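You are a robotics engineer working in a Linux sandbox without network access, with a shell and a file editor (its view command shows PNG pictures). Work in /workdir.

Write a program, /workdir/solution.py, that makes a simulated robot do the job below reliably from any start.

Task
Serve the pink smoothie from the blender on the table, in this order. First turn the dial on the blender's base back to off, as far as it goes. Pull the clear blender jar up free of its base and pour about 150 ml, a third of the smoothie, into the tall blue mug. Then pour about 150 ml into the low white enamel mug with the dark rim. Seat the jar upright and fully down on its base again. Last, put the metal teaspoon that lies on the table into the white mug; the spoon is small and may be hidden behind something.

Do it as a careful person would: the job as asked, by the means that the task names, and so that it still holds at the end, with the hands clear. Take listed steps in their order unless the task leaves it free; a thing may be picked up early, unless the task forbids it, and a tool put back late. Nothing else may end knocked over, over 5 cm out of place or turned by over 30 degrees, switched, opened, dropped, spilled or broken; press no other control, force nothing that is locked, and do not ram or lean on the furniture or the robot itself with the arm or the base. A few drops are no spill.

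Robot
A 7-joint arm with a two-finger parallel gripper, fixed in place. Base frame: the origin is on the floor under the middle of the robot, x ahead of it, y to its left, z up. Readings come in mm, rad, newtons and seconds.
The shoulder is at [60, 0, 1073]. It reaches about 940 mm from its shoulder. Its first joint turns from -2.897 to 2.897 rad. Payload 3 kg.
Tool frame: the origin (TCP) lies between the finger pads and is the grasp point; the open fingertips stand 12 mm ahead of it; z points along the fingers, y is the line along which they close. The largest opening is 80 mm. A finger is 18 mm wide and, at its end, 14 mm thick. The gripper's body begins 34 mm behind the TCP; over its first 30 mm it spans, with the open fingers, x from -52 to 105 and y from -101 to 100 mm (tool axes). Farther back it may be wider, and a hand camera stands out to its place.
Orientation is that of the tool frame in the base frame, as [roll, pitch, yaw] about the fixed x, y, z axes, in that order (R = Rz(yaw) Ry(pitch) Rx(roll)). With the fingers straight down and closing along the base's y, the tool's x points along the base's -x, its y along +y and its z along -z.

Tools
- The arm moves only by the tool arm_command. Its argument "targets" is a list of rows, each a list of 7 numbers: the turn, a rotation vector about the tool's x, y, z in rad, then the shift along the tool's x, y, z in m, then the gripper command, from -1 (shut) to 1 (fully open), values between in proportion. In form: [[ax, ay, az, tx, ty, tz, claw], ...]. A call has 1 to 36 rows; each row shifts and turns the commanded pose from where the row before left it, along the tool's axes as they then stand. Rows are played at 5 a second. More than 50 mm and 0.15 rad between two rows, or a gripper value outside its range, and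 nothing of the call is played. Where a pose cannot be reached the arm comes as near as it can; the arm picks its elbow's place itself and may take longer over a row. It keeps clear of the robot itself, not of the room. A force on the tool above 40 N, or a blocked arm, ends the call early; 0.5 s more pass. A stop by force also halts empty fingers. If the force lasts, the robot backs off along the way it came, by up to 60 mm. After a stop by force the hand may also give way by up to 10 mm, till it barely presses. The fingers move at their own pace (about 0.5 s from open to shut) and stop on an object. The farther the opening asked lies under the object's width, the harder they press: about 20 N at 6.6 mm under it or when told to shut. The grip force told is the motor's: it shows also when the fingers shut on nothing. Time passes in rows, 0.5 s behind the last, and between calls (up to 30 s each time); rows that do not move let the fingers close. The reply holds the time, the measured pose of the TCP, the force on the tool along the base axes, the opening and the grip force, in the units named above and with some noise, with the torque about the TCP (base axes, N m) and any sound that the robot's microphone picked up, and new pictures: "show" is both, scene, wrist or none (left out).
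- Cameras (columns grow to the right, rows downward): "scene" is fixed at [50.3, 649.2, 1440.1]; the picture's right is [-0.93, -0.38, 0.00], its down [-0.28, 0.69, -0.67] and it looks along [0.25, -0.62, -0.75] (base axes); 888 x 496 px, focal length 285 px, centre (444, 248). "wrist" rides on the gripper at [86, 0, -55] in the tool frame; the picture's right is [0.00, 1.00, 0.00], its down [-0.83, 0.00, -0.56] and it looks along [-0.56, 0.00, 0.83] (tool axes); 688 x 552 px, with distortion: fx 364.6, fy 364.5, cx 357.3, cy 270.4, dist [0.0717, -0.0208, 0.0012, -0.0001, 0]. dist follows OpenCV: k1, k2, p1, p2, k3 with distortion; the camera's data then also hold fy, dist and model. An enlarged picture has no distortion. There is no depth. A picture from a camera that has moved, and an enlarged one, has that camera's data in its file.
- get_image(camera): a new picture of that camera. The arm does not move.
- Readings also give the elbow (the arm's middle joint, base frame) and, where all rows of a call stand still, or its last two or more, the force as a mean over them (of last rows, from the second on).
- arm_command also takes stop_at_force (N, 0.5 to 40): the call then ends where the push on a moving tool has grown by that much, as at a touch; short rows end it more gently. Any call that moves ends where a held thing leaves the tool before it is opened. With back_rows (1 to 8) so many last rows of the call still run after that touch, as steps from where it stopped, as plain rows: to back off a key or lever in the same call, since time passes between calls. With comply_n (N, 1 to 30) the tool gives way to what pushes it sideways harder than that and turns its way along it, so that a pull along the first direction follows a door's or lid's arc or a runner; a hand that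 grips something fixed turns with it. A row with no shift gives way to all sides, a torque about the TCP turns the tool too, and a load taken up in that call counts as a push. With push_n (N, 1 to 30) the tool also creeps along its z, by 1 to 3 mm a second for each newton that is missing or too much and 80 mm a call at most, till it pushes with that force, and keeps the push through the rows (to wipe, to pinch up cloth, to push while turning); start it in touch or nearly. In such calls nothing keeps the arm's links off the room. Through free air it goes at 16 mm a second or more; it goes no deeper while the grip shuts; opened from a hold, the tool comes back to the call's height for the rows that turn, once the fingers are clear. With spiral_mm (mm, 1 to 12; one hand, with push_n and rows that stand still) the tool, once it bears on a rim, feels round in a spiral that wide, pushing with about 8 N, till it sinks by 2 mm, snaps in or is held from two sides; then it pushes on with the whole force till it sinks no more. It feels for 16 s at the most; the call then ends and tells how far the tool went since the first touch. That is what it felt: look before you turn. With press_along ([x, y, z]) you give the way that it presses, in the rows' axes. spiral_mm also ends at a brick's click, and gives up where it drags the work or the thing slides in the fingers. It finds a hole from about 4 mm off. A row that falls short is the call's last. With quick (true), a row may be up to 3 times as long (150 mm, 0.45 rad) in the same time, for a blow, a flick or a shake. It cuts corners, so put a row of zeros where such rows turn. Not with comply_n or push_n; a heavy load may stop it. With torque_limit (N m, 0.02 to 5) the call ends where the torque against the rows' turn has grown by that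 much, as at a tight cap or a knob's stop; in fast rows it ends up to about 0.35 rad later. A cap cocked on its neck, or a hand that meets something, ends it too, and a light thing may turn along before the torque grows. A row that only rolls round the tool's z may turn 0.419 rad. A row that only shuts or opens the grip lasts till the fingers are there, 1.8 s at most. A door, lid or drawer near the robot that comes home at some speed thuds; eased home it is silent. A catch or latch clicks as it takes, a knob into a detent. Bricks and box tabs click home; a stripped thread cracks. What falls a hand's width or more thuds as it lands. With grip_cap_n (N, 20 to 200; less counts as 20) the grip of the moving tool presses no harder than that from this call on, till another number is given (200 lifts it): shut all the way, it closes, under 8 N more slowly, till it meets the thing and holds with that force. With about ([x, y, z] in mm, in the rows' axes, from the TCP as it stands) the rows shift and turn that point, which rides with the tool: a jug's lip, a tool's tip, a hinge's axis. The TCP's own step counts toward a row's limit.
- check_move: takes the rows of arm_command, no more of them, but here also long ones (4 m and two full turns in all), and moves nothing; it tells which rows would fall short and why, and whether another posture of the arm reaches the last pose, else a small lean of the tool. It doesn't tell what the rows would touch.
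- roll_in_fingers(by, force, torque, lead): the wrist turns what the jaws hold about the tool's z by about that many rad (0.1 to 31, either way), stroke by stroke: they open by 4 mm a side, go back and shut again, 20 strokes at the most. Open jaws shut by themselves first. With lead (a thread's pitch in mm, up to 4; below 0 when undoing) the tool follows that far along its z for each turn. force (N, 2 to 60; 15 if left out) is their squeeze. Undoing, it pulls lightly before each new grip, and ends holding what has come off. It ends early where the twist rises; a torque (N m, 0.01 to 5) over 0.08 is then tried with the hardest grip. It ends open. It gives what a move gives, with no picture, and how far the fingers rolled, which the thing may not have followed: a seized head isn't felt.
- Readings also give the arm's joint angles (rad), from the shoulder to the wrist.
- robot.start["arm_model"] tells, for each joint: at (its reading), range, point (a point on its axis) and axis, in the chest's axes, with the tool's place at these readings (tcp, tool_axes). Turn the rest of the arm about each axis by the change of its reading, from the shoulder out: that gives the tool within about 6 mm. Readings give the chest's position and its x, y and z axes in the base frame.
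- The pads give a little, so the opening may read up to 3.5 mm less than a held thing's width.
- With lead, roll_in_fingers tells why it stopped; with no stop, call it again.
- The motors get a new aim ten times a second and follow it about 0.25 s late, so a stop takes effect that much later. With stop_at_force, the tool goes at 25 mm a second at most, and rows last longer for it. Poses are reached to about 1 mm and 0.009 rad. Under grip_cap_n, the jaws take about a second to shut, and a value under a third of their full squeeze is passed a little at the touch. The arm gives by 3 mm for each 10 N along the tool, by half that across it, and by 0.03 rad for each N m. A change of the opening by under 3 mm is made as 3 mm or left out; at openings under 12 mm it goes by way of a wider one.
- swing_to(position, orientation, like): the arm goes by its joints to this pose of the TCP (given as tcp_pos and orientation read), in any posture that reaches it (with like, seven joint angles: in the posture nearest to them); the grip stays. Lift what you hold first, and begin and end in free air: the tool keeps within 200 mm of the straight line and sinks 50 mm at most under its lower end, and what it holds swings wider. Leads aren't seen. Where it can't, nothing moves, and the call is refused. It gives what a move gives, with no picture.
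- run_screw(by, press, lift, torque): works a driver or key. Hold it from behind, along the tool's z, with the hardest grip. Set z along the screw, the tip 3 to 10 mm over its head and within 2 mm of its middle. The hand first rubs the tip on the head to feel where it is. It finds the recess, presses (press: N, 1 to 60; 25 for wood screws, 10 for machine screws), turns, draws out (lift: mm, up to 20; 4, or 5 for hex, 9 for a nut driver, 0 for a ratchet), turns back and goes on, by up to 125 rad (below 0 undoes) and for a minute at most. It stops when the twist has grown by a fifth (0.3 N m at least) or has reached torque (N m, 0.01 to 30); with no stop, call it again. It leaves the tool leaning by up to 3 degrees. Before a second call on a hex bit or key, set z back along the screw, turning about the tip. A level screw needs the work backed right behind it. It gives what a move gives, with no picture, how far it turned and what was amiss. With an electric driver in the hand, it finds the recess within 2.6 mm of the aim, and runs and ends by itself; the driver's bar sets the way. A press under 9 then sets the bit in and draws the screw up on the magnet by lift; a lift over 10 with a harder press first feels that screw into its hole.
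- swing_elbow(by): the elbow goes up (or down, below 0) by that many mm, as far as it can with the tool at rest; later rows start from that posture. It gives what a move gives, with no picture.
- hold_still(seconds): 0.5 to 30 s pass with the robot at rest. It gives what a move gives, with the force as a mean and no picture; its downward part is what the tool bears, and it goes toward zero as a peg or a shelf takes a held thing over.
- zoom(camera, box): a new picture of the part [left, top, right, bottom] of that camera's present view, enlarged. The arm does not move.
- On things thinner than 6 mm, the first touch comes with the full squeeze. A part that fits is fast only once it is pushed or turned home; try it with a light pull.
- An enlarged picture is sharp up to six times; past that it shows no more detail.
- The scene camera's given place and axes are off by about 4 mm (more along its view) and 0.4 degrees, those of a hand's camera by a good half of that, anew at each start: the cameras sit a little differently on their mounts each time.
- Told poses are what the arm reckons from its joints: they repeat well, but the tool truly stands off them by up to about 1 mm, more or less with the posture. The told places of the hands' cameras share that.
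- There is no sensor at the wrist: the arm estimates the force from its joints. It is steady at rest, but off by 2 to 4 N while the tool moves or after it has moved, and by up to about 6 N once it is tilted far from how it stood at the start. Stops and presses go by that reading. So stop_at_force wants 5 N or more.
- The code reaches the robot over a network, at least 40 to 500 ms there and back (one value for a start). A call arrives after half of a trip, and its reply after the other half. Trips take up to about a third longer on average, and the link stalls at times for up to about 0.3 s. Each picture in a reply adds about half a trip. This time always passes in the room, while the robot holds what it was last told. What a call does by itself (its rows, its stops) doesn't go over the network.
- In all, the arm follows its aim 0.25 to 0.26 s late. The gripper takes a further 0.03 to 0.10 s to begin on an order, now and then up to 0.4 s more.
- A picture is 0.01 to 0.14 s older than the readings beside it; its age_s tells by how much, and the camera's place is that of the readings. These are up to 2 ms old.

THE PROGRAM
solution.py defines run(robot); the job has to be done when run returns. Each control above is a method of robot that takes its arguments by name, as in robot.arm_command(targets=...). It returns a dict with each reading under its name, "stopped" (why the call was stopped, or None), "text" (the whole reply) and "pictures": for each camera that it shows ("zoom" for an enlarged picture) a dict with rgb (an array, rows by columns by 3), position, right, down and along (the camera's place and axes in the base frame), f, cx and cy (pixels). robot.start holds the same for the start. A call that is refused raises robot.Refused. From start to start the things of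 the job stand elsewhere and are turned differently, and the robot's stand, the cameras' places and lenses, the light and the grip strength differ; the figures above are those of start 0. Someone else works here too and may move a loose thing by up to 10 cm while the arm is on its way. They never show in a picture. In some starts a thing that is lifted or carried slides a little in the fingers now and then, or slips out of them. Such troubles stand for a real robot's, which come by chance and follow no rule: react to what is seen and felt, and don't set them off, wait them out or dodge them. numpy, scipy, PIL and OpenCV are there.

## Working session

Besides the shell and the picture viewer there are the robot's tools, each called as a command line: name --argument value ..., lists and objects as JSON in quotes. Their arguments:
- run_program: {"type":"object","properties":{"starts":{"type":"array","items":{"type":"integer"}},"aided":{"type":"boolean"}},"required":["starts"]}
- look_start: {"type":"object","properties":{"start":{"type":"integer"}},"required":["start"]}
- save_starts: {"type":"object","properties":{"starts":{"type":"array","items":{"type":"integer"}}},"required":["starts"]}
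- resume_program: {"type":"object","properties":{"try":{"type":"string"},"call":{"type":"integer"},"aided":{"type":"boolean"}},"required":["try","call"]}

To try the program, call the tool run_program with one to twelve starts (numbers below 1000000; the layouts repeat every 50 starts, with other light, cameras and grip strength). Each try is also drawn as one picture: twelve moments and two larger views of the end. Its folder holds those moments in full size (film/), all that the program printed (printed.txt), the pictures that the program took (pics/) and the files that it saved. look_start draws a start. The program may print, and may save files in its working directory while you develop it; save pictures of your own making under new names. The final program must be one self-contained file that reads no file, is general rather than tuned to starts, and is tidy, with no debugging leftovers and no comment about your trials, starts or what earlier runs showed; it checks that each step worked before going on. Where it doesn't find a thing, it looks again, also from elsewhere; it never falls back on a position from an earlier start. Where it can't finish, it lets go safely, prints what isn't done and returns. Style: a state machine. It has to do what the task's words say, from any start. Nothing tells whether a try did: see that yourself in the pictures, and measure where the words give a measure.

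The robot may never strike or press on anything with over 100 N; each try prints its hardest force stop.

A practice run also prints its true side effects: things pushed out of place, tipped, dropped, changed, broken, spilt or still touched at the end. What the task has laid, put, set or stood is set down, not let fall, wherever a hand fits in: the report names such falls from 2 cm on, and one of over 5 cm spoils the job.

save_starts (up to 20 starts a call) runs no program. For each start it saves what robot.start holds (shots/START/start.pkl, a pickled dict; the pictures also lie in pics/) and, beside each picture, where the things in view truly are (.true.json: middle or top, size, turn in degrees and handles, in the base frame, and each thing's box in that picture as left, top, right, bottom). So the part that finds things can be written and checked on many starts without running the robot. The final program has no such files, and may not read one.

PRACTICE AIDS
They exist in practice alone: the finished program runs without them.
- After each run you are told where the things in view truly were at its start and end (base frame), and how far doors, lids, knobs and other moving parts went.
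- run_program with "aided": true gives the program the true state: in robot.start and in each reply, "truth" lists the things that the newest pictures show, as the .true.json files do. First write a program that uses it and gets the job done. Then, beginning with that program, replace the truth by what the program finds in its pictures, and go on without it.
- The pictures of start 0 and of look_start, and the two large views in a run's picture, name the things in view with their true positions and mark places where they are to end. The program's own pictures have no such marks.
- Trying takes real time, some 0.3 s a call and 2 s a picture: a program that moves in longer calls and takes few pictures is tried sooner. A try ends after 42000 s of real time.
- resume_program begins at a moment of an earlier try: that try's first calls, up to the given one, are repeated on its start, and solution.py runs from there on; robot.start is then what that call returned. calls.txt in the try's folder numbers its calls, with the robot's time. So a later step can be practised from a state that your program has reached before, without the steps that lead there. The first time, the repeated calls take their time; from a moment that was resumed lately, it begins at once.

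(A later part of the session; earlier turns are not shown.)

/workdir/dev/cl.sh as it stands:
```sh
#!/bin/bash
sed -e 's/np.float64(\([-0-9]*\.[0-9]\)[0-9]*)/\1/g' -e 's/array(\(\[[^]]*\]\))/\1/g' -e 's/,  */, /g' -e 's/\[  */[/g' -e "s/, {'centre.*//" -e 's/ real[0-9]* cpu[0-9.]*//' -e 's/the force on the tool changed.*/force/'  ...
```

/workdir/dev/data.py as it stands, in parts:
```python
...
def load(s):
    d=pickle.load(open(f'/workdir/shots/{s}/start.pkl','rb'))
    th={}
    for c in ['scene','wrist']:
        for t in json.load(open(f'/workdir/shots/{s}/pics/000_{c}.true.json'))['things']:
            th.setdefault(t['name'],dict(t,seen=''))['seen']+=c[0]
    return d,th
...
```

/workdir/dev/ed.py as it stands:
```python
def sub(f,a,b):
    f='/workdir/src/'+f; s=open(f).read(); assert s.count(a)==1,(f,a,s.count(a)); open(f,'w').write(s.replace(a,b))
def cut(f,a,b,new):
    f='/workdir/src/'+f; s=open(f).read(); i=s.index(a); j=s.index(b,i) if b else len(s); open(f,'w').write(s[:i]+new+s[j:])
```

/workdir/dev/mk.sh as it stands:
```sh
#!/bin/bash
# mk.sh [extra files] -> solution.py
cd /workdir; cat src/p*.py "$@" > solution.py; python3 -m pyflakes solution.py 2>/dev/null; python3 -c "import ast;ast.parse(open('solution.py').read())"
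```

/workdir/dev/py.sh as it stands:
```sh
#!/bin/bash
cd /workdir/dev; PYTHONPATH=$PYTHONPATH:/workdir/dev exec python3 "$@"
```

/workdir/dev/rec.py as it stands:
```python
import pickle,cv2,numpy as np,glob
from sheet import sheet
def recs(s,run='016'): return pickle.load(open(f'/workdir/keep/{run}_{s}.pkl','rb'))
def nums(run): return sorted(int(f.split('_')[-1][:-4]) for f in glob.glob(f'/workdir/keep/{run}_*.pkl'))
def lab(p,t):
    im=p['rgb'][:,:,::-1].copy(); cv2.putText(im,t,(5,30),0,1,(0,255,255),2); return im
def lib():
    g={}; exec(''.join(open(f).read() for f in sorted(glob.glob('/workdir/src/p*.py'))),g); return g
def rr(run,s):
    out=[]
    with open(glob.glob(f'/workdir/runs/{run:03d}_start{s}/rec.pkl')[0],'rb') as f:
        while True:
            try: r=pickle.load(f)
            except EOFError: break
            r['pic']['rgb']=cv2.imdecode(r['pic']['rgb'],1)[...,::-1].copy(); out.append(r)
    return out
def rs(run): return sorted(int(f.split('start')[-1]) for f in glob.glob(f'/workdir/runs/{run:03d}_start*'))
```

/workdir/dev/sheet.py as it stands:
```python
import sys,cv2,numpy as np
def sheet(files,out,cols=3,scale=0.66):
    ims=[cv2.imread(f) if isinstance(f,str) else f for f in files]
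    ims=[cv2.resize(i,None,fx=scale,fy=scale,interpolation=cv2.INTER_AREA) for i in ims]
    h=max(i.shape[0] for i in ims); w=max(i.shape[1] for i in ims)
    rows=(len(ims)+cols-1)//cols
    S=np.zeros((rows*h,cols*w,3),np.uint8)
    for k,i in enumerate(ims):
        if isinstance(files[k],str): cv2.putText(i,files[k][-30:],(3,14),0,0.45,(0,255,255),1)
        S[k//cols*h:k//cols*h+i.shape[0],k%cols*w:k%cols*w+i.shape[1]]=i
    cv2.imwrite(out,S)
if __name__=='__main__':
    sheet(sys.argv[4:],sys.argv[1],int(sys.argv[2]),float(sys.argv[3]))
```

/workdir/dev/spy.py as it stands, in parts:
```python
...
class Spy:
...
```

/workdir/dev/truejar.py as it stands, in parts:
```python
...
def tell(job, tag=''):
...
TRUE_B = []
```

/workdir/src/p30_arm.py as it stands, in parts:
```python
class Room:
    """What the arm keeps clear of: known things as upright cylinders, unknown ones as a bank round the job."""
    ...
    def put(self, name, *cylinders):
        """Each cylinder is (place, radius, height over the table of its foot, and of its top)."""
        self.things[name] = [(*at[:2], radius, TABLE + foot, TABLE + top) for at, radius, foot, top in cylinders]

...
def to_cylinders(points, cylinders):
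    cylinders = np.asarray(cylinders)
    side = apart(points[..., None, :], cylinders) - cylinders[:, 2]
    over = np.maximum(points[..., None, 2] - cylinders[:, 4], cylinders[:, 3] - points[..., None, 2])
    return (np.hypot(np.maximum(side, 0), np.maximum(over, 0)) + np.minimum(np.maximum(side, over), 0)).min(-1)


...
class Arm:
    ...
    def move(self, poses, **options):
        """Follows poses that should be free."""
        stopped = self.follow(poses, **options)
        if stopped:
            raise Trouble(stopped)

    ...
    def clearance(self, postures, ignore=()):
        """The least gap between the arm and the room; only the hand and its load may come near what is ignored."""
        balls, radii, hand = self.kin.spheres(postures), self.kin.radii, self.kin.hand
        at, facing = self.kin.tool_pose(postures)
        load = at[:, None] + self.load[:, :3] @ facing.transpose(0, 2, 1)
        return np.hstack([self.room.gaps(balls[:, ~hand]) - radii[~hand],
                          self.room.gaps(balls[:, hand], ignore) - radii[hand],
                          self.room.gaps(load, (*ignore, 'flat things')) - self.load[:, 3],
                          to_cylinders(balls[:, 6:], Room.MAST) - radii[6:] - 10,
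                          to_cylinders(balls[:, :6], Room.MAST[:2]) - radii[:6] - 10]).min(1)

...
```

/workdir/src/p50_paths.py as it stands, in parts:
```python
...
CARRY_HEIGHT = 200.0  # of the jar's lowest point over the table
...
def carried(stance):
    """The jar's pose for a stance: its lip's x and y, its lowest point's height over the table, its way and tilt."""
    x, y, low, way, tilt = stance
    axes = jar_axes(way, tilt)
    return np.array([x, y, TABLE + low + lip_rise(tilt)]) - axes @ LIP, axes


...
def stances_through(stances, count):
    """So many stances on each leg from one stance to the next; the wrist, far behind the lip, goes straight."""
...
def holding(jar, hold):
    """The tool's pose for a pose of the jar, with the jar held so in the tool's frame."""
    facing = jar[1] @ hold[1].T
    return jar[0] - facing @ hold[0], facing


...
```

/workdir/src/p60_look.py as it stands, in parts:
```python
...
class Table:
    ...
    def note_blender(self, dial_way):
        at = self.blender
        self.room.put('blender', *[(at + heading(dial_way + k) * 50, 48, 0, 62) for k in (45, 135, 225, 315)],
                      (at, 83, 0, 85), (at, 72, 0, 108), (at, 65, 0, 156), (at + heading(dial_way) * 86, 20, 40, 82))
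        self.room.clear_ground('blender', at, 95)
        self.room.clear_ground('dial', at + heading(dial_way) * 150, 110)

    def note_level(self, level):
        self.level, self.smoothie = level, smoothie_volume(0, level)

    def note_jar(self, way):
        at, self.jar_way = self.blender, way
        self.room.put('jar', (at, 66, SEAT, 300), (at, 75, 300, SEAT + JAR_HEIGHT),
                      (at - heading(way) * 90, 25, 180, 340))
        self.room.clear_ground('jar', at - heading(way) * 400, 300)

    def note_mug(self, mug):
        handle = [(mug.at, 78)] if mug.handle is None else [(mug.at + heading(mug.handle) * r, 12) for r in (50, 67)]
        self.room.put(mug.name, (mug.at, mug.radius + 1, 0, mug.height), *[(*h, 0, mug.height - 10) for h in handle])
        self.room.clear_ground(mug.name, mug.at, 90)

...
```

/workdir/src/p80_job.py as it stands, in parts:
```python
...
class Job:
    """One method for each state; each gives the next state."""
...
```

```bash
cd /workdir; for s in 8012 8021; do echo "#### $s"; sed -n '/== LIFT_JAR/,$p' runs/046_start$s/log.txt | grep -v "pour_room\|room_on\|^       \|spot_mug\|look_at_mug\|swing_to\|get_image" | sed "s/, {'centre.*//; s/real[0-9]* cpu[0-9.]*//; s/array//g; s/  */ /g" | cut -c1-170 | head -62; done; grep -n "finger_force" -r runs/046_start8007/calls.txt | head -3; tail -25 runs/046_start8007/calls.txt | cut -c1-200 | head -12
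```

```text
#### 8012
== LIFT_JAR 74.2
 #46 arm_command t75.3 rows2 p[ 487. -399. 1024.8] F[-1.2 1. -6.3] w15.9
 #47 arm_command t76.3 rows2 p[ 484.9 -404.7 1032.3] F[-0.2 -1.9 -8.5] w15.9
 #48 arm_command t77.4 rows2 p[ 482.6 -409.8 1037.5] F[ 0.3 -0.9 -7.7] w15.9
 #49 arm_command t78.5 rows2 p[ 480.6 -415.6 1043.8] F[ 0.5 0.9 -7. ] w15.9
 #50 arm_command t79.5 rows2 p[ 478.2 -421.1 1050. ] F[ 2.4 2.6 -4.4] w15.9
 #51 arm_command t80.6 rows2 p[ 476.4 -426.6 1055.1] F[ 1.7 4.1 -2.5] w15.9
 #52 arm_command t81.7 rows2 p[ 474.2 -432.4 1059.9] F[2.9 6.1 0. ] w15.9
 #53 arm_command t82.7 rows2 p[ 472.2 -437.6 1064.3] F[ 5.2 6. -0.8] w15.9
 > tipping errs [[0.9, 0.2, 0.1, 0.3, 0.3, 0.2, 0.3, 0.3, 0.6], [4.3, 1.2, 0.5, 1.1, 0.7, 1.0, 1.6, 1.7, 2.4]]
 #54 arm_command t85.6 rows11 p[ 471.4 -438.4 1128.1] F[ -1. -0.3 -12.6] w15.9
 #55 zoom t-1.0 check_hold<g<lift_jar
 > check_hold (np.True_, ([125.9, -0.9, -1.3, -0.1, -0.5, 0. ]), ([ 395.9, -624.8, 199.1, -112. , 20.1])
== POUR 85.6
 #56 arm_command t91.3 rows18 p[ 396.3 -112.5 1067.4] F[ 1.8 0.6 -11.6] w15.9
 #57 zoom t-1.0 sight_mug<pour<pour
 #58 zoom t-1.0 check_hold<g<pour
 > check_hold (np.True_, ([125.7, 0.1, -1.9, -0.2, -0.7, 0.1]), ([ 315.7, -268.9, 111.3, -116.8, 59.8])
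 #59 arm_command t93.9 rows3 p[ 342. -111.4 1049.3] F[ 1. 0.2 -12.8] w15.9
 #60 arm_command t95.0 rows2 p[ 345.8 -104.6 1054.1] F[ -0.9 -1.3 -12.2] w15.9
 #61 arm_command t96.5 rows4 p[ 348.9 -97.5 1158.1] F[ 0.8 -1.1 -12.3] w15.9
== CHECK_POUR 96.5
 #62 arm_command t100.5 rows16 p[ 304.7 -63.5 1155.4] F[ -3.5 -5.3 -12. ] w16.3
 #63 zoom t-1.0 read_serving<peek_into<g
 > peek_into ('blue', 'reckoned 150', 'peeked', None, ([ 137. , -101.4, 200.5, -167.3, 61.9]))
 #64 arm_command t106.4 rows22 p[ 468.4 -438.6 1132.2] F[ 0.9 0. -13.5] w15.9
== POUR 106.4
 #65 arm_command t111.9 rows22 p[ 648.5 -113.2 1022.2] F[ -0.9 -0.2 -12.9] w15.9
 #66 zoom t-1.0 sight_mug<pour<pour
 #67 zoom t-1.0 check_hold<g<pour
 > check_hold (np.False_, ([125.8, 7.8, -1.8, 1.6, -0.3, -0.3]), ([ 586.1, -268.7, 63.3, -112.6, 65.7])
POUR: the jar slid in the fingers
== SEAT_JAR 111.9
 #68 arm_command t114.0 rows2 p[ 649.9 -108.7 1030. ] F[ -0.3 -0.8 -14. ] w15.9
 #69 arm_command t119.2 rows22 p[ 474. -428.7 1132.9] F[ 0.7 -0.5 -10.6] w15.9
 #70 zoom t-1.0 check_hold<g<set_down
 > check_hold (np.False_, ([125.5, 7.2, -0.9, -0.3, -0.5, -0.3]), ([ 394.7, -622.8, 197.1, -112.1, 22.7])
 #71 arm_command t122.0 rows4 p[ 475.3 -429.3 1094.3] F[ -0.7 -1.9 -11. ] w15.9
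 #72 arm_command t123.8 rows1 p[ 474.6 -431.9 1071.4] F[ 1.5 -1. -12.1] w15.9
 #73 arm_command t127.3 rows8 p[ 492.8 -387.1 1023.6] F[1.8 0.9 4.4] w15.9
 #74 zoom t-1.0 look<g<set_down
 > look (([247.6, 0.1, 1.2, 1.9, -6.8, 0.3])
== RELEASE_JAR 127.3
 #75 arm_command t131.3 rows2 p[ 493.3 -387.2 1023.4] F[ 0.4 0.2 -1.8] w44.0
 #76 arm_command t134.3 rows12 p[ 527.6 -298. 1075.3] F[ 1.3 0.8 -3.2] w44.0
 #77 zoom t-1.0 look<g<release
 > look (([248.3, 0.2, 0. , 1.7, -2.6, -1.6])
== GRIP_JAR 134.3
 #82 zoom t-1.0 look<g<grip
 > look (([248.6, 0.2, -0.2, 2.3, -2.3, -1.4])
 #83 arm_command t143.8 rows5 p[ 505.5 -355. 1019.4] F[ 0.8 -0.9 -0.1] w44.0
 #84 arm_command t146.3 rows2 p[ 490.8 -396.5 1019.3] F[ 0.1 0.3 -2.4] w44.0
 #85 zoom t-1.0 look<g<grip
 > look (([248.5, 0. , -0.1, 2.7, -1.1, -0.8])
 #86 arm_command t148.0 rows1 p[ 489.9 -395.8 1019.4] F[ 0.9 0.9 -3. ] w44.0
 #87 arm_command t149.2 rows2 p[ 489.9 -395.8 1019.4] F[ 1.1 0.9 -2.9] w15.9
== LIFT_JAR 149.2
 #88 arm_command t150.3 rows2 p[ 488.3 -400.2 1025.6] F[ 1. 3.1 -6.3] w15.9
 #89 arm_command t151.4 rows2 p[ 486.5 -406.4 1032.9] F[ 0.2 0.5 -8.3] w15.9
 #90 arm_command t152.5 rows2 p[ 484.5 -411.5 1039.2] F[ 0.2 2.4 -5. ] w15.9
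 #91 arm_command t153.6 rows2 p[ 482.4 -417. 1044.9] F[ 0.6 2.3 -3.3] w15.9
 #92 arm_command t154.6 rows2 p[ 479.9 -422.6 1050.7] F[ 2.1 3.4 -1.9] w15.9
#### 8021
== LIFT_JAR 130.6
 #83 arm_command t131.6 rows2 p[ 399.3 587.1 1024.4] F[ 2.5 0. -3.9] w16.0
 #84 arm_command t132.6 rows2 p[ 403.3 585.9 1030.6] F[ 1. 2. -4.2] w16.0
 #85 arm_command t133.5 rows2 p[ 408.7 583.1 1036.9] F[ 1.4 1.2 -3.9] w16.0
 #86 arm_command t134.5 rows2 p[ 414.3 581.5 1043.1] F[-1. 2.4 -4.1] w16.0
 #87 arm_command t135.5 rows2 p[ 419.6 578.7 1048.9] F[-0.7 2.7 -1.5] w16.0
 #88 arm_command t136.4 rows2 p[ 426.1 576.6 1055.2] F[-1.8 1.2 -1.9] w16.0
 #89 arm_command t137.4 rows2 p[ 431.7 574.5 1060. ] F[-0.9 3.3 1.6] w16.0
 #90 arm_command t138.4 rows2 p[ 438.2 571.6 1064.9] F[-1.4 3. 0. ] w16.0
 > tipping errs [[0.9, 0.3, 0.4, 0.7, 0.4, 0.8, 0.5, 0.7, 0.6], [4.3, 1.9, 1.8, 1.6, 1.4, 1.5, 0.9, 1.2, 0.7]]
 #91 arm_command t141.9 rows11 p[ 435.3 572.8 1128.3] F[ 2.7 1.3 -7.4] w16.0
 #92 zoom t-1.0 check_hold<g<lift_jar
 > check_hold (np.True_, ([125.7, -0.2, -1.4, -1.8, -0. , -0.2]), ([621.6, 494.4, 197.6, -22.1, 21.1])
== POUR 141.9
 #93 arm_command t145.9 rows12 p[ 312. 444.7 1066.2] F[ 1.6 0.6 -8.4] w16.0
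 #94 zoom t-1.0 sight_mug<pour<pour
 #95 zoom t-1.0 check_hold<g<pour
 > check_hold (np.True_, ([125.9, 0.5, -1.9, -1.2, 0.2, -0.3]), ([488.7, 421.8, 109.1, -7. , 58.6])
 #96 arm_command t148.1 rows3 p[ 330.4 390.5 1047.6] F[ 0.5 0.6 -7.4] w16.0
 #97 arm_command t149.0 rows2 p[ 323.6 391.6 1052.8] F[ 1.8 2.3 -9.3] w16.0
 #98 arm_command t150.4 rows4 p[ 315.9 392.5 1158.6] F[ 0.6 0. -8.2] w16.0
== CHECK_POUR 150.4
 #99 arm_command t154.3 rows16 p[ 309. 445.3 1155.3] F[ 3.3 0.3 -7.1] w16.0
 #100 zoom t-1.0 read_serving<peek_into<g
 > peek_into ('blue', 'reckoned 150', 'peeked', None, ([437.6, 561.3, 199.6, 42.3, 61.3]))
 #101 arm_command t158.4 rows16 p[ 432.9 576.2 1128.8] F[ 1.6 1.5 -6.3] w16.0
== POUR 158.4
 #102 arm_command t164.0 rows24 p[ 73.9 738.6 1014.1] F[ 0.6 0.8 -7.6] w16.0
 #103 zoom t-1.0 sight_mug<pour<pour
 #104 zoom t-1.0 check_hold<g<pour
 > check_hold (np.True_, ([126.1, 0.9, 0.9, -0.9, 0.3, -0.7]), ([247.6, 746.9, 57.8, 2.4, 61. ])
 #105 arm_command t166.3 rows3 p[ 99.7 687.8 1003.2] F[ 1. 0.8 -9.2] w16.0
 #106 arm_command t167.3 rows2 p[ 92.7 688.5 1008.2] F[ 1.5 0.2 -8.2] w16.0
 #107 arm_command t169.4 rows8 p[ 84.2 686.9 1159.2] F[ 2. 2.7 -9.7] w16.0
== CHECK_POUR 169.4
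 #108 arm_command t173.4 rows16 p[ 26.6 725.3 1154.8] F[ 2.1 0.3 -8.7] w16.0
 #109 zoom t-1.0 read_serving<peek_into<g
 > peek_into ('white', 'reckoned 150', 'peeked', None, ([130.2, 864.1, 198.8, 52.4, 61.3]))
 #110 arm_command t179.1 rows25 p[ 432.7 573.7 1128. ] F[ 2. 0. -7.7] w16.0
== SEAT_JAR 179.1
 #111 arm_command t180.5 rows4 p[ 432.9 574.4 1129.7] F[ 1.3 0.7 -8.1] w16.0
 #112 zoom t-1.0 check_hold<g<set_down
 > check_hold (np.True_, ([126. , 1.1, 0.6, -0.3, -0.1, -0.4]), ([621.1, 497.3, 198.2, -22.3, 21.1])
 #113 arm_command t182.8 rows4 p[ 431.4 574.6 1090.8] F[ 1.9 1.5 -7.2] w16.0
 #114 arm_command t184.2 rows1 p[ 433.2 573.7 1067.9] F[ 3.2 1.1 -6.8] w16.0
 #115 arm_command t186.4 rows8 p[ 414.7 579.8 1056.1] F[ 1.6 2. -3.8] w16.0 STOP stopped in row 5: the force on the tool changed by as much as was asked; the commanded po
 #116 zoom t-1.0 look<g<set_down
 > look (([336.1, 15. , 0.5, -8.6, 1.3, 0.2])
== LIFT_JAR 186.4
 #117 arm_command t188.5 rows4 p[ 429.9 573.3 1067.7] F[ 1. 1.6 -4.4] w16.0
 #118 arm_command t191.3 rows11 p[ 425.7 575.4 1132.5] F[ 2.2 0.2 -8.6] w16.0
 #119 zoom t-1.0 check_hold<g<lift_jar
 > check_hold (np.True_, ([125.4, 1.8, -0.5, 0.2, -0.8, 0.1]), ([613.9, 492.1, 194. , -24. , 25.6])
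== SEAT_JAR 191.3
 #120 arm_command t193.5 rows4 p[ 425.8 576.5 1131.6] F[ 2.1 1.1 -8.2] w16.0
 #121 zoom t-1.0 check_hold<g<set_down
 > check_hold (np.True_, ([126. , 0.8, 1.1, 0.2, -0.7, -0. ]), ([612.9, 493.9, 193.4, -23.7, 25.3])
 #122 arm_command t195.7 rows4 p[ 434.7 575.9 1090.3] F[ 1.1 1.1 -6.5] w16.0
 #123 arm_command t197.1 rows1 p[ 437.8 574.4 1068.7] F[ 3.6 1.3 -7.2] w16.0
 #124 arm_command t199.3 rows8 p[ 416.8 583.3 1052.9] F[ 0.7 1.6 -5. ] w16.0 STOP stopped in row 5: the force on the tool changed by as much as was asked; the commanded p
 #125 zoom t-1.0 look<g<set_down
 > look (([336. , 13.3, -0. , -2.7, 1.6, 0.1])
81 135.6 s arm_command
82 136.8 s arm_command
83 138.0 s arm_command
84 139.2 s arm_command
85 140.3 s arm_command
86 141.6 s arm_command
87 142.8 s arm_command
88 143.9 s arm_command
89 145.1 s arm_command
90 148.1 s arm_command
91 148.3 s zoom
92 151.3 s arm_command
```

```bash
cd /workdir; for s in 8021; do echo "#### $s"; sed -n '/#125/,$p' runs/046_start$s/log.txt | grep -v "pour_room\|room_on\|^       \|spot_mug\|look_at_mug\|swing_to\|get_image" | sed "s/, {'centre.*//; s/real[0-9]* cpu[0-9.]*//; s/array//g; s/  */ /g" | cut -c1-170 | head -40; done; for s in 7010 7017 7030 8003 8012 8021 8033; do echo $s; grep "check_hold (" runs/046_start$s/log.txt | sed "s/, {'centre.*//; s/array//g; s/  */ /g; s/> check_hold (np.//" | awk -F'[][]' '{printf "%s | ", $2}'; echo; done; dev/py.sh - <<'E'
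from rec import *
ims=[]
for s in rs(46):
    for r in rr(46,s):
        if 'read_serving' in r['who']: ims.append(cv2.resize(lab(r['pic'],'%d:%d'%(s,r['n'])),(344,276)))
print(len(ims))
while len(ims)%5: ims.append(ims[0]*0)
cv2.imwrite('/workdir/tmp/a.jpg',np.vstack([np.hstack(ims[i:i+5]) for i in range(0,len(ims),5)]))
E
```

```text
#### 8021
 #125 zoom t-1.0 look<g<set_down
 > look (([336. , 13.3, -0. , -2.7, 1.6, 0.1])
== LIFT_JAR 199.3
 #126 arm_command t202.2 rows8 p[ 435. 575.1 1067.2] F[ 1.4 -0.4 -4.5] w16.0
 #127 arm_command t205.0 rows11 p[ 431.1 577.3 1131.6] F[ 2.6 0.2 -8.6] w16.0
 #128 zoom t-1.0 check_hold<g<lift_jar
 > check_hold (np.False_, ([126. , 2.6, -0.5, -0.2, -0.6, 0. ]), ([619.3, 493. , 192.4, -24. , 25.5])
LIFT_JAR: the jar slid in the fingers
== SEAT_JAR 205.0
 #129 arm_command t206.9 rows4 p[ 430.6 578.9 1132.6] F[ 4.2 1.4 -7.3] w16.0
 #130 zoom t-1.0 check_hold<g<set_down
 > check_hold (np.True_, ([125.5, 1.6, 0.1, -0.3, -0.5, -0.2]), ([618.1, 494.6, 193.7, -24. , 25.8])
 #131 arm_command t209.0 rows4 p[ 437.2 575.6 1090.4] F[ 1.2 3.7 -7.2] w16.0
 #132 arm_command t210.4 rows1 p[ 438.9 573.8 1068.8] F[ 0.7 1.1 -6.3] w16.0
 #133 arm_command t213.7 rows8 p[ 395.4 593.3 1021.9] F[1.1 1. 4.5] w16.0
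 #134 zoom t-1.0 look<g<set_down
 > look (([336.2, 1.5, -0. , 4.8, -0.6, -0.5])
== RELEASE_JAR 213.7
 #135 arm_command t217.5 rows2 p[ 396. 593.4 1021.3] F[1.2 0.9 1.9] w44.0
 #136 arm_command t220.4 rows12 p[ 300. 634.5 1078.9] F[ 2.5 -0.1 0.3] w44.0
 #137 zoom t-1.0 look<g<release
 > look (([335.5, 0.3, -0. , 5.4, -1.7, -2. ])
== CHECK_SERVINGS 220.4
150 ml in the blue mug, 150 ml in the white mug
Not done: put the spoon into the white mug
7010
126.3, -0.5, -3.3, -1.2, -0. , -0.3 | 126.3, -0.4, -3.3, -0.9, 0.4, -0.5 | 126.3, 0.1, -4. , -0.6, -0.5, -0.2 | 125.9, -0. , -3.8, -1. , -0.6, -0.  | 
7017
125.8, -0.9, -2.9, -1.2, 0.1, 0.1 | 125.8, 0.3, -4.2, -0.3, -0.3, 0.3 | 125.9, 0.3, -3. , -2.3, -0.2, 0.  | 125.8, -0.2, -2.3, -1.9, 0. , 0.  | 
7030
125.4, -1.1, -1.7, -0. , -0.3, -0.  | 125.4, -0.7, -1.8, -0. , 0. , -0.1 | 125.5, -0.2, -2.1, -0.9, -0.3, -0.1 | 124.6, 2.9, -2.5, -0.9, -0.2, -0.2 | 
8003
126.4, -0.3, -2.8, -1.5, 0.8, -0.1 | 126.3, 0.6, -3.9, -0.6, 0.3, 0.3 | 126.1, 1.3, -4.6, 0.6, 0.9, -0.1 | 126.3, -0.1, -2.9, -1.4, 0.8, 0.1 | 126.6, -0. , -2.6, -1.5, 0.6, 0.1 | 126.5, 0. , -2.7, -1.6, 0.8, 0.  | 
8012
125.9, -0.9, -1.3, -0.1, -0.5, 0.  | 125.7, 0.1, -1.9, -0.2, -0.7, 0.1 | 125.8, 7.8, -1.8, 1.6, -0.3, -0.3 | 125.5, 7.2, -0.9, -0.3, -0.5, -0.3 | 126.2, -0.5, -2.4, -1.9, -0.4, -0.1 | 126.1, 0.3, -3.1, -1.3, -0.7, -0.1 | 126.4, -0.1, -2.3, -2. , -0.2, -0.1 | 
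8021
125.7, -0.2, -1.4, -1.8, -0. , -0.2 | 125.9, 0.5, -1.9, -1.2, 0.2, -0.3 | 126.1, 0.9, 0.9, -0.9, 0.3, -0.7 | 126. , 1.1, 0.6, -0.3, -0.1, -0.4 | 125.4, 1.8, -0.5, 0.2, -0.8, 0.1 | 126. , 0.8, 1.1, 0.2, -0.7, -0.  | 126. , 2.6, -0.5, -0.2, -0.6, 0.  | 125.5, 1.6, 0.1, -0.3, -0.5, -0.2 | 
8033
125.9, -0.6, -3.3, -0.5, 0.2, 0.1 | 126. , -0.5, -3. , -0.8, 0.4, 0.  | 125.7, -0. , -3.8, -0.3, -0.3, -0.2 | 125.7, -0.9, -2.7, -0.3, -0.3, 0.1 | 
14
```

View /workdir/tmp/a.jpg

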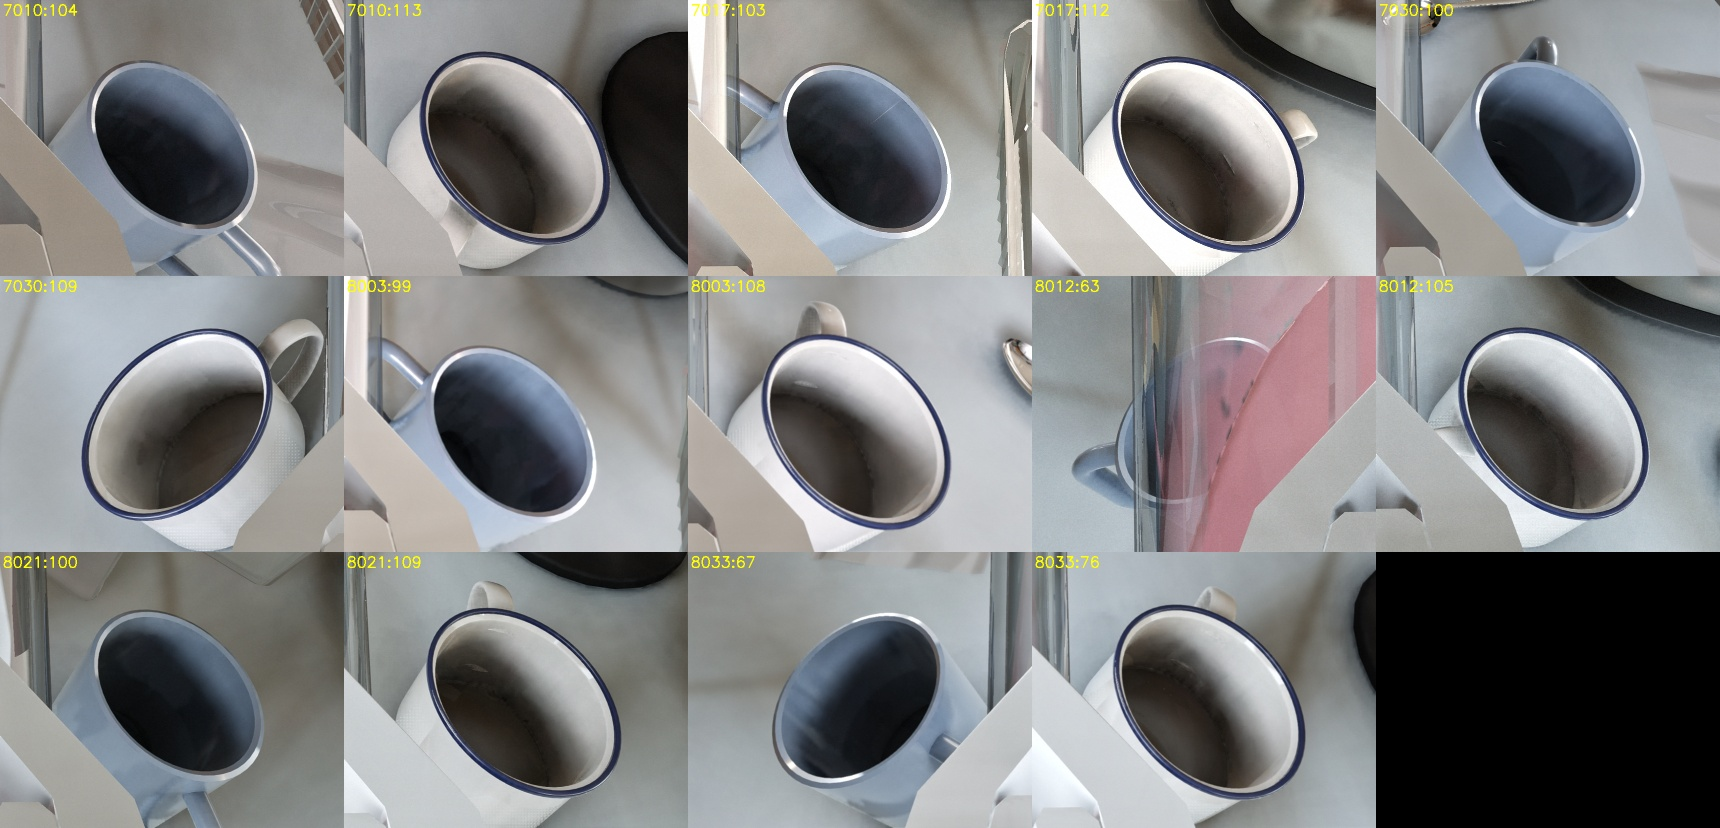

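```bash
cd /workdir; cat src/p20_kin.py | sed -n 1,60p
```

```text
# ---------------------------------------------------------------- the arm and the room it moves in

HAND_SKIN = np.array(
    [(0, y, -57, 23) for y in range(-84, 85, 21)] + [(0, y, -84, 28) for y in range(-78, 79, 26)]
    + [(0, 0, -140, 52), (0, -70, -122, 32), (0, 70, -122, 32), (-40, 0, -65, 25), (95, 0, -67, 22),
       (60, 0, -85, 12), (0, -15, -22, 15), (0, 15, -22, 15)], float)
WRIST_SKIN = np.array([(0, 0, -190, 54), (0, 0, -250, 54)], float)


class Kinematics:
    """The arm's joints and a skin of spheres, for many postures at once."""

    def __init__(self, start):
        model = start['arm_model']
        chest, axes = np.array(start['chest position']), np.array(start['chest axes'])
        self.home = np.array(model['at'])
        self.low, self.high = np.array(model['range']).T
        self.points = chest + np.array(model['point']) @ axes
        self.axes = np.array([unit(a) for a in np.array(model['axis']) @ axes])
        self.tcp = np.array(start['tcp_pos'])
        self.tool = Rot.from_euler('xyz', start['orientation']).as_matrix()
        self.cross = np.cross(np.eye(3)[None], self.axes[:, None, :])
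        self.shoulder = self.points[1]
        elbow, wrist = self.points[3], self.points[5]
        upper, hinge, fore, side = self.axes[2:6]
        skin = [(2, self.shoulder + upper * s, 62) for s in (130, 200, 270)]
        skin += [(3, elbow + hinge * s, 60) for s in (-55, 0, 55)]
        skin += [(4, wrist - fore * back + side * out, r) for back, out, r in (
            (300, 0, 62), (230, 0, 60), (180, 45, 52), (130, 80, 42), (80, 90, 44), (0, 78, 56), (0, 35, 56))]
        skin += [(5, wrist - side * 5, 54)]
        for link, balls in ((5, WRIST_SKIN), (6, HAND_SKIN)):
            skin += [(link, self.tcp + self.tool @ ball[:3], ball[3]) for ball in balls]
        self.link = np.array([s[0] for s in skin])
        self.hand = self.link == 6
        self.skin = np.array([s[1] for s in skin])
        self.radii = np.array([s[2] for s in skin], float)

    def links(self, q):
        turn, shift = np.tile(np.eye(3), (len(q), 1, 1)), np.zeros((len(q), 3))
        turns, shifts = [], []
        for k, point, angle in zip(self.cross, self.points, (q - self.home).T):
            angle = angle[:, None, None]
            after = turn @ (np.eye(3) + np.sin(angle) * k + (1 - np.cos(angle)) * (k @ k))
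            turn, shift = after, shift + (turn - after) @ point
            turns.append(turn)
            shifts.append(shift)
        return np.stack(turns, 1), np.stack(shifts, 1)

    def tool_pose(self, q):
        turns, shifts = self.links(q)
        return turns[:, 6] @ self.tcp + shifts[:, 6], turns[:, 6] @ self.tool

    def spheres(self, q):
        turns, shifts = self.links(q)
        return np.einsum('nsij,sj->nsi', turns[:, self.link], self.skin) + shifts[:, self.link]

    def solve(self, q, p, R, steps=40):
        """Postures near q that put the tool at (p, R), and which of them got there."""
        for _ in range(steps):
            turns, shifts = self.links(q)
```

save_starts --starts '[8007]'

```text
shots/8007: start.pkl, pics/000_scene.true.json, pics/000_wrist.true.json
```

```bash
cd /workdir; dev/py.sh - <<'E'
from ed import *
sub('p30_arm.py',"""        load = at[:, None] + self.load[:, :3] @ facing.transpose(0, 2, 1)
""","""        load = at[:, None] + self.load[:, :3] @ facing.transpose(0, 2, 1)
        to_upper_arm = (np.linalg.norm(load[:, :, None] - balls[:, None, :6], axis=-1) - radii[:6]).min(-1)
""")
sub('p30_arm.py',"""                          to_cylinders(balls[:, 6:], Room.MAST)""","""                          np.minimum(to_cylinders(load, Room.MAST), to_upper_arm) - self.load[:, 3] - 30,
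                          to_cylinders(balls[:, 6:], Room.MAST)""")
E
cat > dev/res8007.py <<'E'


def run(robot):
    sys.stdout = open('log.txt', 'w', buffering=1)
    spy = Spy(robot); now = spy.start
    spy.start = pickle.load(open('/workdir/shots/8007/start.pkl', 'rb'))
    job = Job(spy); job.arm.state = now; job.arm.opening = 0; NOW['job'] = job
    with open('/workdir/runs/046_start8007/rec.pkl', 'rb') as f:
        while True:
            r = pickle.load(f)
            if r['n'] == 91: break
    t, jar = job.table, job.jar
    job.arm.mount_errors = [r['mount']] * 5
    t.blender = r['blender']; t.note_blender(-172); t.note_level(58); t.note_jar(248)
    for m in t.mugs: m.at, m.handle, m.served = r['mugs'][m.name]; t.note_mug(m)
    jar.stands = np.array([248, 0, 0, 0, 0, 0]); jar.hold = np.array([126.1, -1.1, -2., -1.4, 0.3, -0.1])
    jar.lean = 16; jar.gripped = True; jar.seated = False; jar.trail = [jar.stance]; job.room.put('jar')
    TRUE_B.append(np.array([500., -440.]))
    try: play(job)
    except Exception: traceback.print_exc(file=sys.stdout)
E
cat > tmp/t4.py <<'E'
def play(job):
    jar, arm = job.jar, job.arm
    print(arm.state.get('finger_force')); tell(job)
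    high = np.r_[job.table.blue.at[:2], CARRY_HEIGHT, -122, 50]
    for st in stances_through([jar.stance, high], 8):
        arm.move([holding(carried(st), jar.in_hand)], speed=50, spin=12); tell(job)
E
dev/mk.sh dev/spy.py dev/truejar.py dev/res8007.py tmp/t4.py
```

```text
(no output)
```

resume_program --try "046_start8007" --call 90 --aided true

```text
start 8007: the program ran to its end; ended at 154 s after 6 calls; force stops 0; side effects: spilled 390 ml or g; something was spilt; picture: runs/048_start8007/film.png
truly, at the start (base frame, mm): blender dial middle [413.0, -452.0, 821.0], turned to 60.0 degrees (shut 0.0, open 60.0); blender jar middle [498.0, -426.0, 1006.0], turned -82.0 degrees; tall mug middle [246.0, -484.0, 823.0], turned -9.0 degrees; enamel mug middle [781.0, -258.0, 800.0], turned -41.0 degrees; coffee spoon middle [438.0, -213.0, 767.0], turned -173.0 degrees; cordless blender middle [500.0, -440.0, 838.0], turned -82.0 degrees
truly, at the end (base frame, mm): blender dial middle [413.0, -452.0, 821.0], turned to 10.3 degrees (shut 0.0, open 60.0); blender jar middle [174.0, -294.0, 869.0], turned 37.0 degrees; tall mug middle [248.0, -481.0, 823.0], turned -9.0 degrees; enamel mug middle [781.0, -258.0, 800.0], turned -41.0 degrees; coffee spoon middle [438.0, -213.0, 767.0], turned -173.0 degrees; cordless blender middle [500.0, -440.0, 838.0], turned -82.0 degrees; lid middle [515.0, -715.0, 988.0], turned -40.0 degrees; white cap middle [715.0, -635.0, 1029.0], turned -70.0 degrees; clear bag middle [425.0, -615.0, 808.0]
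truly, parts that move: blender dial turns from 0 (shut) to 60 (open) degrees: 60 at the start, -0 to 60 on the way, 10.3 at the end
```

```bash
cd /workdir; cut -c1-220 runs/048_start8007/log.txt | head -30
```

```text
42.2
  #1 get_image t-1.0 real3 cpu0.3 play<run<<module>
   > TRUE  tilt 19.3 far/near (48,65) (-46,98) y-1 | pinch h126.1 d-1.9 rel 50.3 lean 31.0 | model (49,65) (-45,98) y-2
  #2 arm_command t150.2 real7 cpu0.0 rows3 p[ 498.3 -376.3 1135. ] F[ 2.6  1.2 -8.4] w16.0
  #3 get_image t-1.0 real9 cpu0.0 play<run<<module>
   > TRUE  tilt 23.1 far/near (33,66) (-58,105) y-27 | pinch h126.2 d-2.6 rel 50.2 lean 27.1 | model (35,66) (-56,105) y-29
  #4 arm_command t151.9 real12 cpu0.0 rows3 p[ 475.7 -365.9 1139.8] F[ 2.   0.5 -8.6] w16.0
  #5 get_image t-1.0 real14 cpu0.0 play<run<<module>
   > TRUE  tilt 27.2 far/near (20,65) (-68,110) y-53 | pinch h126.0 d-1.9 rel 50.8 lean 23.6 | model (23,65) (-66,109) y-54
  #6 arm_command t154.0 real129 cpu0.0 rows3 p[ 452.4 -356.  1146. ] F[2.8 3.5 2.4] w0.0 STOP stopped in row 3: the held thing left the tool; the commanded pose is now the measured one
Traceback (most recent call last):
  File "solution.py", line 2425, in run
    try: play(job)
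         ~~~~^^^^^
  File "solution.py", line 2432, in play
    arm.move([holding(carried(st), jar.in_hand)], speed=50, spin=12); tell(job)
    ~~~~~~~~^^^^^^^^^^^^^^^^^^^^^^^^^^^^^^^^^^^^^^^^^^^^^^^^^^^^^^^^
  File "solution.py", line 401, in move
    raise Trouble(stopped)
<run_path>.Trouble: stopped in row 3: the held thing left the tool; the commanded pose is now the measured one
```

```bash
cd /workdir; grep -H "thud" runs/0[234]*_start*/log.txt | sed 's/runs.//; s/real[0-9]* cpu[0-9.]*//' | cut -c1-190; for s in runs/024_start* runs/025_start*; do echo $s $(grep -c "does not stand" $s/log.txt) $(tail -1 $s/log.txt | cut -c1-80); done; sed -n '/^class Spoon/,$p' src/p75_spoon.py | sed -n 1,215p
```

```text
027_start1811/log.txt:  #37 arm_command t61.2  rows2 p[ 533.7 -402.3 1094.3] F[-2.9  2.2  1.6] w20.9 | heard: thud
027_start1861/log.txt:  #37 arm_command t58.5  rows2 p[ 538.8 -390.2 1095.1] F[-1.   4.5 -1.8] w21.1 | heard: thud
029_start3034/log.txt:  #96 arm_command t268.9  rows2 p[ 165.9  562.  1057.4] F[ 0.5  0.5 -1.1] w28.1 | heard: thud
030_start3001/log.txt:  #127 arm_command t343.2  rows7 p[249.5 292.4 923.7] F[0.2 0.6 1.7] w0.3 | heard: thud STOP stopped in row 7: the held thing left the tool; the commanded pose is now t
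031_start4005/log.txt:  #106 arm_command t219.3  rows6 p[245.1 460.  884.3] F[-2.3  1.9 -1.1] w0.0 | heard: thud
036_start5023/log.txt:  #108 arm_command t233.9  rows2 p[281.3 502.1 924.3] F[0.6 3.  0.5] w27.9 | heard: thud
046_start8007/log.txt:  #92 arm_command t151.3  rows12 p[ 388.7 -330.6 1154.7] F[0.1 1.8 1.7] w0.0 | heard: thud STOP stopped in row 6: the held thing left the tool; the commanded pose is no
runs/024_start1010 0 Not done: turn the dial off, put the spoon into the white mug
runs/024_start1061 0 Not done: turn the dial off, put the spoon into the white mug
runs/024_start501 0 Not done: turn the dial off, put the spoon into the white mug
runs/024_start552 0 Not done: turn the dial off, put the spoon into the white mug
runs/024_start603 0 Not done: turn the dial off, put the spoon into the white mug
runs/024_start654 0 Not done: turn the dial off, put the spoon into the white mug
runs/024_start705 0 Not done: turn the dial off, put the spoon into the white mug
runs/024_start756 0 Not done: turn the dial off, put the spoon into the white mug
runs/024_start807 1 TimeoutError: real time guard
runs/024_start858 0 Not done: turn the dial off, put the spoon into the white mug
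runs/025_start562 0 #62 arm_command t92.1 real1144 cpu0.0 rows2 p[ 470.8 -437.2 1127.7] F[ 4.8 2.
runs/025_start615 0 TimeoutError: real time guard
runs/025_start661 0 TimeoutError: real time guard
runs/025_start756 0 TimeoutError: real time guard
runs/025_start807 0 TimeoutError: real time guard
runs/025_start858 0 TimeoutError: real time guard
runs/025_start913 0 TimeoutError: real time guard
runs/025_start964 0 #41 arm_command t59.6 real1274 cpu0.0 rows2 p[ 519.7 -391.3 1130. ] F[-0.2 0.
class Spoon:
    """Takes the spoon from the table and stands it in the white mug."""

    def __init__(self, table):
        self.table, self.arm, self.room = table, table.arm, table.room
        self.grips = []  # those with which there is room to put it into the mug
        self.barred = set()  # those that have failed where it lies now
        self.tried_at = None
        self.missed_at = np.zeros(3)  # where it did not show from close by; if it is found there again, that misled
        self.grip, self.path = None, None  # by which it was taken
        self.hemmed_in = False  # there was no way to it, so the hand feels its way through a narrower one

    @property
    def held(self):
        return self.grip is not None and self.arm.width > 1

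    @property
    def need(self):
        """The room that the hand needs near the spoon."""
        return -2 if self.hemmed_in else 5

    def minding_clutter(self):
        return nullcontext() if self.hemmed_in else self.table.minding_clutter(self.table.spoon[0])

    def drop_paths(self, grip):
        """Paths that stand the spoon in the mug with the fingertips over the rim."""
        slopes = [slope for slope in (54, 62, 70, 78) if (70 - grip[0]) * np.sin(np.radians(slope)) > 87]
        return [spoon_drop_path(self.table.white, way, slope, grip) for way in range(0, 360, 30) for slope in slopes]

    def low_carry(self, posture, grip):
        """A path from a posture low over the table to the mug, and the path into it; None if there is no room."""
        arm, start = self.arm, [part[0] for part in self.arm.kin.tool_pose(posture[None])]
        aside = heading(bearing((start[0] + self.table.white.at) / 2 - self.table.blender))
        bows = 0 * UP, UP * 50, aside * 50, aside * 50 + UP * 100, aside * 110
        plans = list(product(self.drop_paths(grip), bows))
        carries, which = [bowed_path(start, drop[0], bow) for drop, bow in plans], np.arange(len(plans))
        with arm.loaded(spoon_load(grip)):
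            on_way, traces = arm.rehearse(np.tile(posture, (len(plans), 1)), carries, which)
        with arm.loaded(NO_LOAD):
            margin = np.minimum(on_way - 5, arm.rehearse(traces[:, -1], [drop for drop, _ in plans], which)[0])
        costs = [np.linalg.norm(bow) / 30 + np.linalg.norm(offset(start, drop[0])[0]) for drop, bow in plans]
        best = np.argmin(costs + 60 / np.clip(margin, 0.1, 40))
        return (carries[best], plans[best][0]) if margin[best] > 8 else None

    def go_to_pick(self):
        """Goes over the spoon in a posture that suits the pinch and the way on; gives the grip, or None."""
        arm, (at, way) = self.arm, self.table.spoon
        grips = [grip for grip in self.grips if grip not in self.barred]
        if not grips:
            return None
        which, margin, traces = arm.options([spoon_pick_path(at, way, grip) for grip in grips], FLAT, 24)
        costs = np.array([SPOON_PLACES[place] + abs(lean - 15) / 15 for place, lean, _ in grips])[which]
        fit = [k for k in np.argsort(costs + 60 / np.clip(margin, 1, 30)) if margin[k] > self.need]
        for k in fit[:10] + fit[10::3][:20]:
            costs[k] -= 5 * bool(self.low_carry(traces[k, 0], grips[which[k]]))
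        choice = arm.take(which, margin, traces, costs, self.need)
        return None if choice is None else grips[choice]

    def approach(self, near):
        """Comes down with open fingers, and makes sure that the spoon is still there; tells what stopped the hand."""
        arm, (at, way) = self.arm, self.table.spoon
        arm.opening = 30
        stopped = arm.follow([moved(near, UP * 25)], stop_at_force=12)
        if not stopped and apart(at, self.missed_at) > 8 and glimpse_spoon(arm.picture(), at, way, arm.width) < 0.55:
            self.missed_at = at
            raise Trouble('the spoon is no longer there')
        return stopped

    def pick(self):
        """Pinches the handle by its edges and lifts the spoon; tells whether there was room to do so."""
        arm = self.arm
        if self.barred and apart(self.tried_at, self.table.spoon[0]) > 20:
            self.barred.clear()
        self.tried_at = self.table.spoon[0]
        self.grips = [grip for grip in SPOON_GRIPS if arm.options(self.drop_paths(grip), tries=4)[1].max() > 10]
        if not self.grips:
            raise Trouble('the white mug is out of reach')
        with self.minding_clutter():
            grip = self.go_to_pick()
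        if grip is None:
            return False
        high, near, pinch = self.path = spoon_pick_path(*self.table.spoon, grip)
        with arm.way_back(high):
            stopped = self.approach(near) or arm.follow([near], stop_at_force=12)
            if stopped:
                self.barred |= {grip} if stopped == FELL_SHORT else {g for g in self.grips if g[2] == grip[2]}
                raise Trouble(stopped)
            arm.move([moved(pinch, UP * 5)], stop_at_force=10)
            if arm.touch(pinch) > 4:
                raise Trouble('the fingers met something over the table')
            arm.follow([moved(arm.pose, UP * 0.7)])
            low = arm.pose
            if not 4.5 < arm.grip(0) < 12 or arm.follow([near], speed=40, rest=3) or arm.width < 4.5:
                arm.follow([moved(low, UP * 3)], speed=40)
                arm.grip(30)
                self.barred |= {g for g in self.grips if g[0] <= grip[0]}  # the handle lies lower toward its end
                raise Trouble('the spoon does not lie flat between the fingers')
        self.grip, arm.load = grip, spoon_load(grip)
        arm.follow([high], speed=100)
        return True

    def drags(self, place):
        """Shifts and spins about a place on the spoon that take it over bare table to more room, each with a cost."""
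        at, way = self.table.spoon
        spot, spins = at + heading(way) * place, range(-70, 71, 35) if place == SPOON_BOWL else [0]
        moves = np.array([[x, y, spin] for x, y, _ in grid(0 * UP, 160, 10).reshape(-1, 3) for spin in spins])
        shifts, spins = moves * [1, 1, 0], moves[:, 2]

        def placed(spheres, share):
            return spot + shifts[:, None] * share + (spheres[:, :3] - X * place) @ turn(UP, -(way + spins * share))

        swath = np.stack([placed(SPOON_SKIN, share) for share in np.linspace(0, 1, 7)], 1)
        gaps = self.room.to_things(swath) - SPOON_SKIN[:, 3]
        free = gaps.min((1, 2)) > min(gaps[0, 0].min() - 2, 3)
        odd = self.table.litter_map(spot, 20, self.table.spoon_marks)(swath)
        hands = [in_tool(np.vstack([HAND_SKIN, WRIST_SKIN]), spoon_pinch(*grip)) for grip in self.grips]
        room = np.max([(self.room.to_things(placed(hand, 1)) - hand[:, 3]).min(1) for hand in hands], 0)
        size = apart(shifts, 0 * UP) + np.abs(spins) / 2
        cost = size + 1500 * odd[:, -1].max(1) + 200 * odd.max((1, 2))
        cost += np.interp(room, (-40, 5, 15, 30), (500, 300, 60, 0))
        fit = free & (room > min(room[size.argmin()] + 5, 25)) & (size > 15) & (odd[:, -1].max(1) < 0.2)
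        drags = [(move * [1, 1, 0], move[2], -score) for move, score in peaks(moves[fit], -cost[fit], -np.inf, 30, 20)]
        return [(shift, spin, cost + 300 * (not self.can_pick(spot + shift - heading(way + spin) * place, way + spin)))
                for shift, spin, cost in drags]

    def can_pick(self, at, way):
        return self.arm.options([spoon_pick_path(at, way, grip) for grip in self.grips], FLAT, 6)[1].max() > 10

    def go_over(self, place):
        """Goes to the start of a drag by a place on the spoon; gives its path and its goal, or None."""
        arm, (at, way) = self.arm, self.table.spoon
        spot = at + heading(way) * place
        hands = [(way + skew, lean, side) for skew in range(0, 360, 15) for lean in (0, 12, 25, 35, 45)
                 for side in (1, -1) if place == SPOON_BOWL or lean == 0 or abs(skew % 180 - 90) > 20]
        margin = arm.options([spoon_drag_path(spot, 0 * UP, 0, *hand)[:3] for hand in hands], FLAT, 6)[1]
        margin = margin.reshape(len(hands), -1).max(1)
        plans = list(product(self.drags(place), [hands[k] for k in np.argsort(-margin)[:24] if margin[k] > self.need]))
        paths = [spoon_drag_path(spot, shift, spin, *hand) for (shift, spin, _), hand in plans]
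        choice = arm.go_to_start(paths, [drag[2] / 20 for drag, _ in plans], FLAT, self.need)
        if choice is None:
            return None
        shift, spin, _ = plans[choice][0]
        return paths[choice], (spot + shift - heading(way + spin) * place, way + spin)

    def drag(self):
        """Draws the spoon out of a tight spot with the shut fingertips; tells whether there was room to do so."""
        arm = self.arm
        self.barred.clear()
        with self.minding_clutter():
            plan = next(filter(None, map(self.go_over, (SPOON_BOWL, 0, -25, -45, -58))), None)
        if plan is None:
            return False
        (high, near, press, there, clear), goal = plan
        with arm.way_back(high):
            if self.approach(near):
                raise Trouble('the hand was stopped over the spoon')
            arm.grip(0)
            arm.move([near], stop_at_force=12)
            if not 1.5 < arm.touch(press, 6) < 17:
                raise Trouble('the fingers missed the spoon')
        lift = UP * (arm.pose[0][2] - press[0][2] - 1.5)
        self.table.spoon = goal
        arm.follow([moved(press, lift)])
        arm.follow([moved(there, lift)], spin=20, stop_at_force=18)
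        arm.move([moved(arm.pose, clear[0] - there[0])], speed=100)
        self.hemmed_in = False
        return True

    def carry(self):
        """Takes the spoon over the mug, low over the table if there is room; gives the path into the mug."""
        arm, plan = self.arm, self.low_carry(self.arm.joints, self.grip)
        if plan:
            arm.move(plan[0])
            return plan[1]
        paths = self.drop_paths(self.grip)
        with arm.loaded(NO_LOAD):
            options = arm.options(paths, tries=24)
        choice = arm.take(*options, need=5)
        if choice is None:
            raise Trouble('there is no room to put the spoon in')
        return paths[choice]

    def put_in(self, wary):
        arm, mug = self.arm, self.table.white
        if not self.held:
            raise Trouble('the spoon slipped out')
        high, near, down, clear = self.carry()
        with arm.way_back(high):
            arm.move([near], stop_at_force=12)
            if wary and glimpse_mug(arm.close_up(mug.top, 70), mug) < 0.12:
                raise Trouble('the white mug does not show under the spoon')
        arm.follow([down], speed=15, stop_at_force=7)
        self.let_go()
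        arm.follow([backed(arm.pose, 30), clear], speed=80)

    def let_go(self):
        self.arm.grip(28)
        self.grip, self.arm.load = None, NO_LOAD

    def lay_back(self):
        """Lays a spoon that is still in the hand back where it lay."""
        if self.held and self.arm.go_to_start([self.path], ignore=FLAT, need=-20, tries=40) is not None:
            high, near, pinch = self.path
            self.arm.follow([near], speed=80)
            self.arm.touch(moved(pinch, UP))
            self.let_go()
            self.arm.follow([high], speed=100)
```

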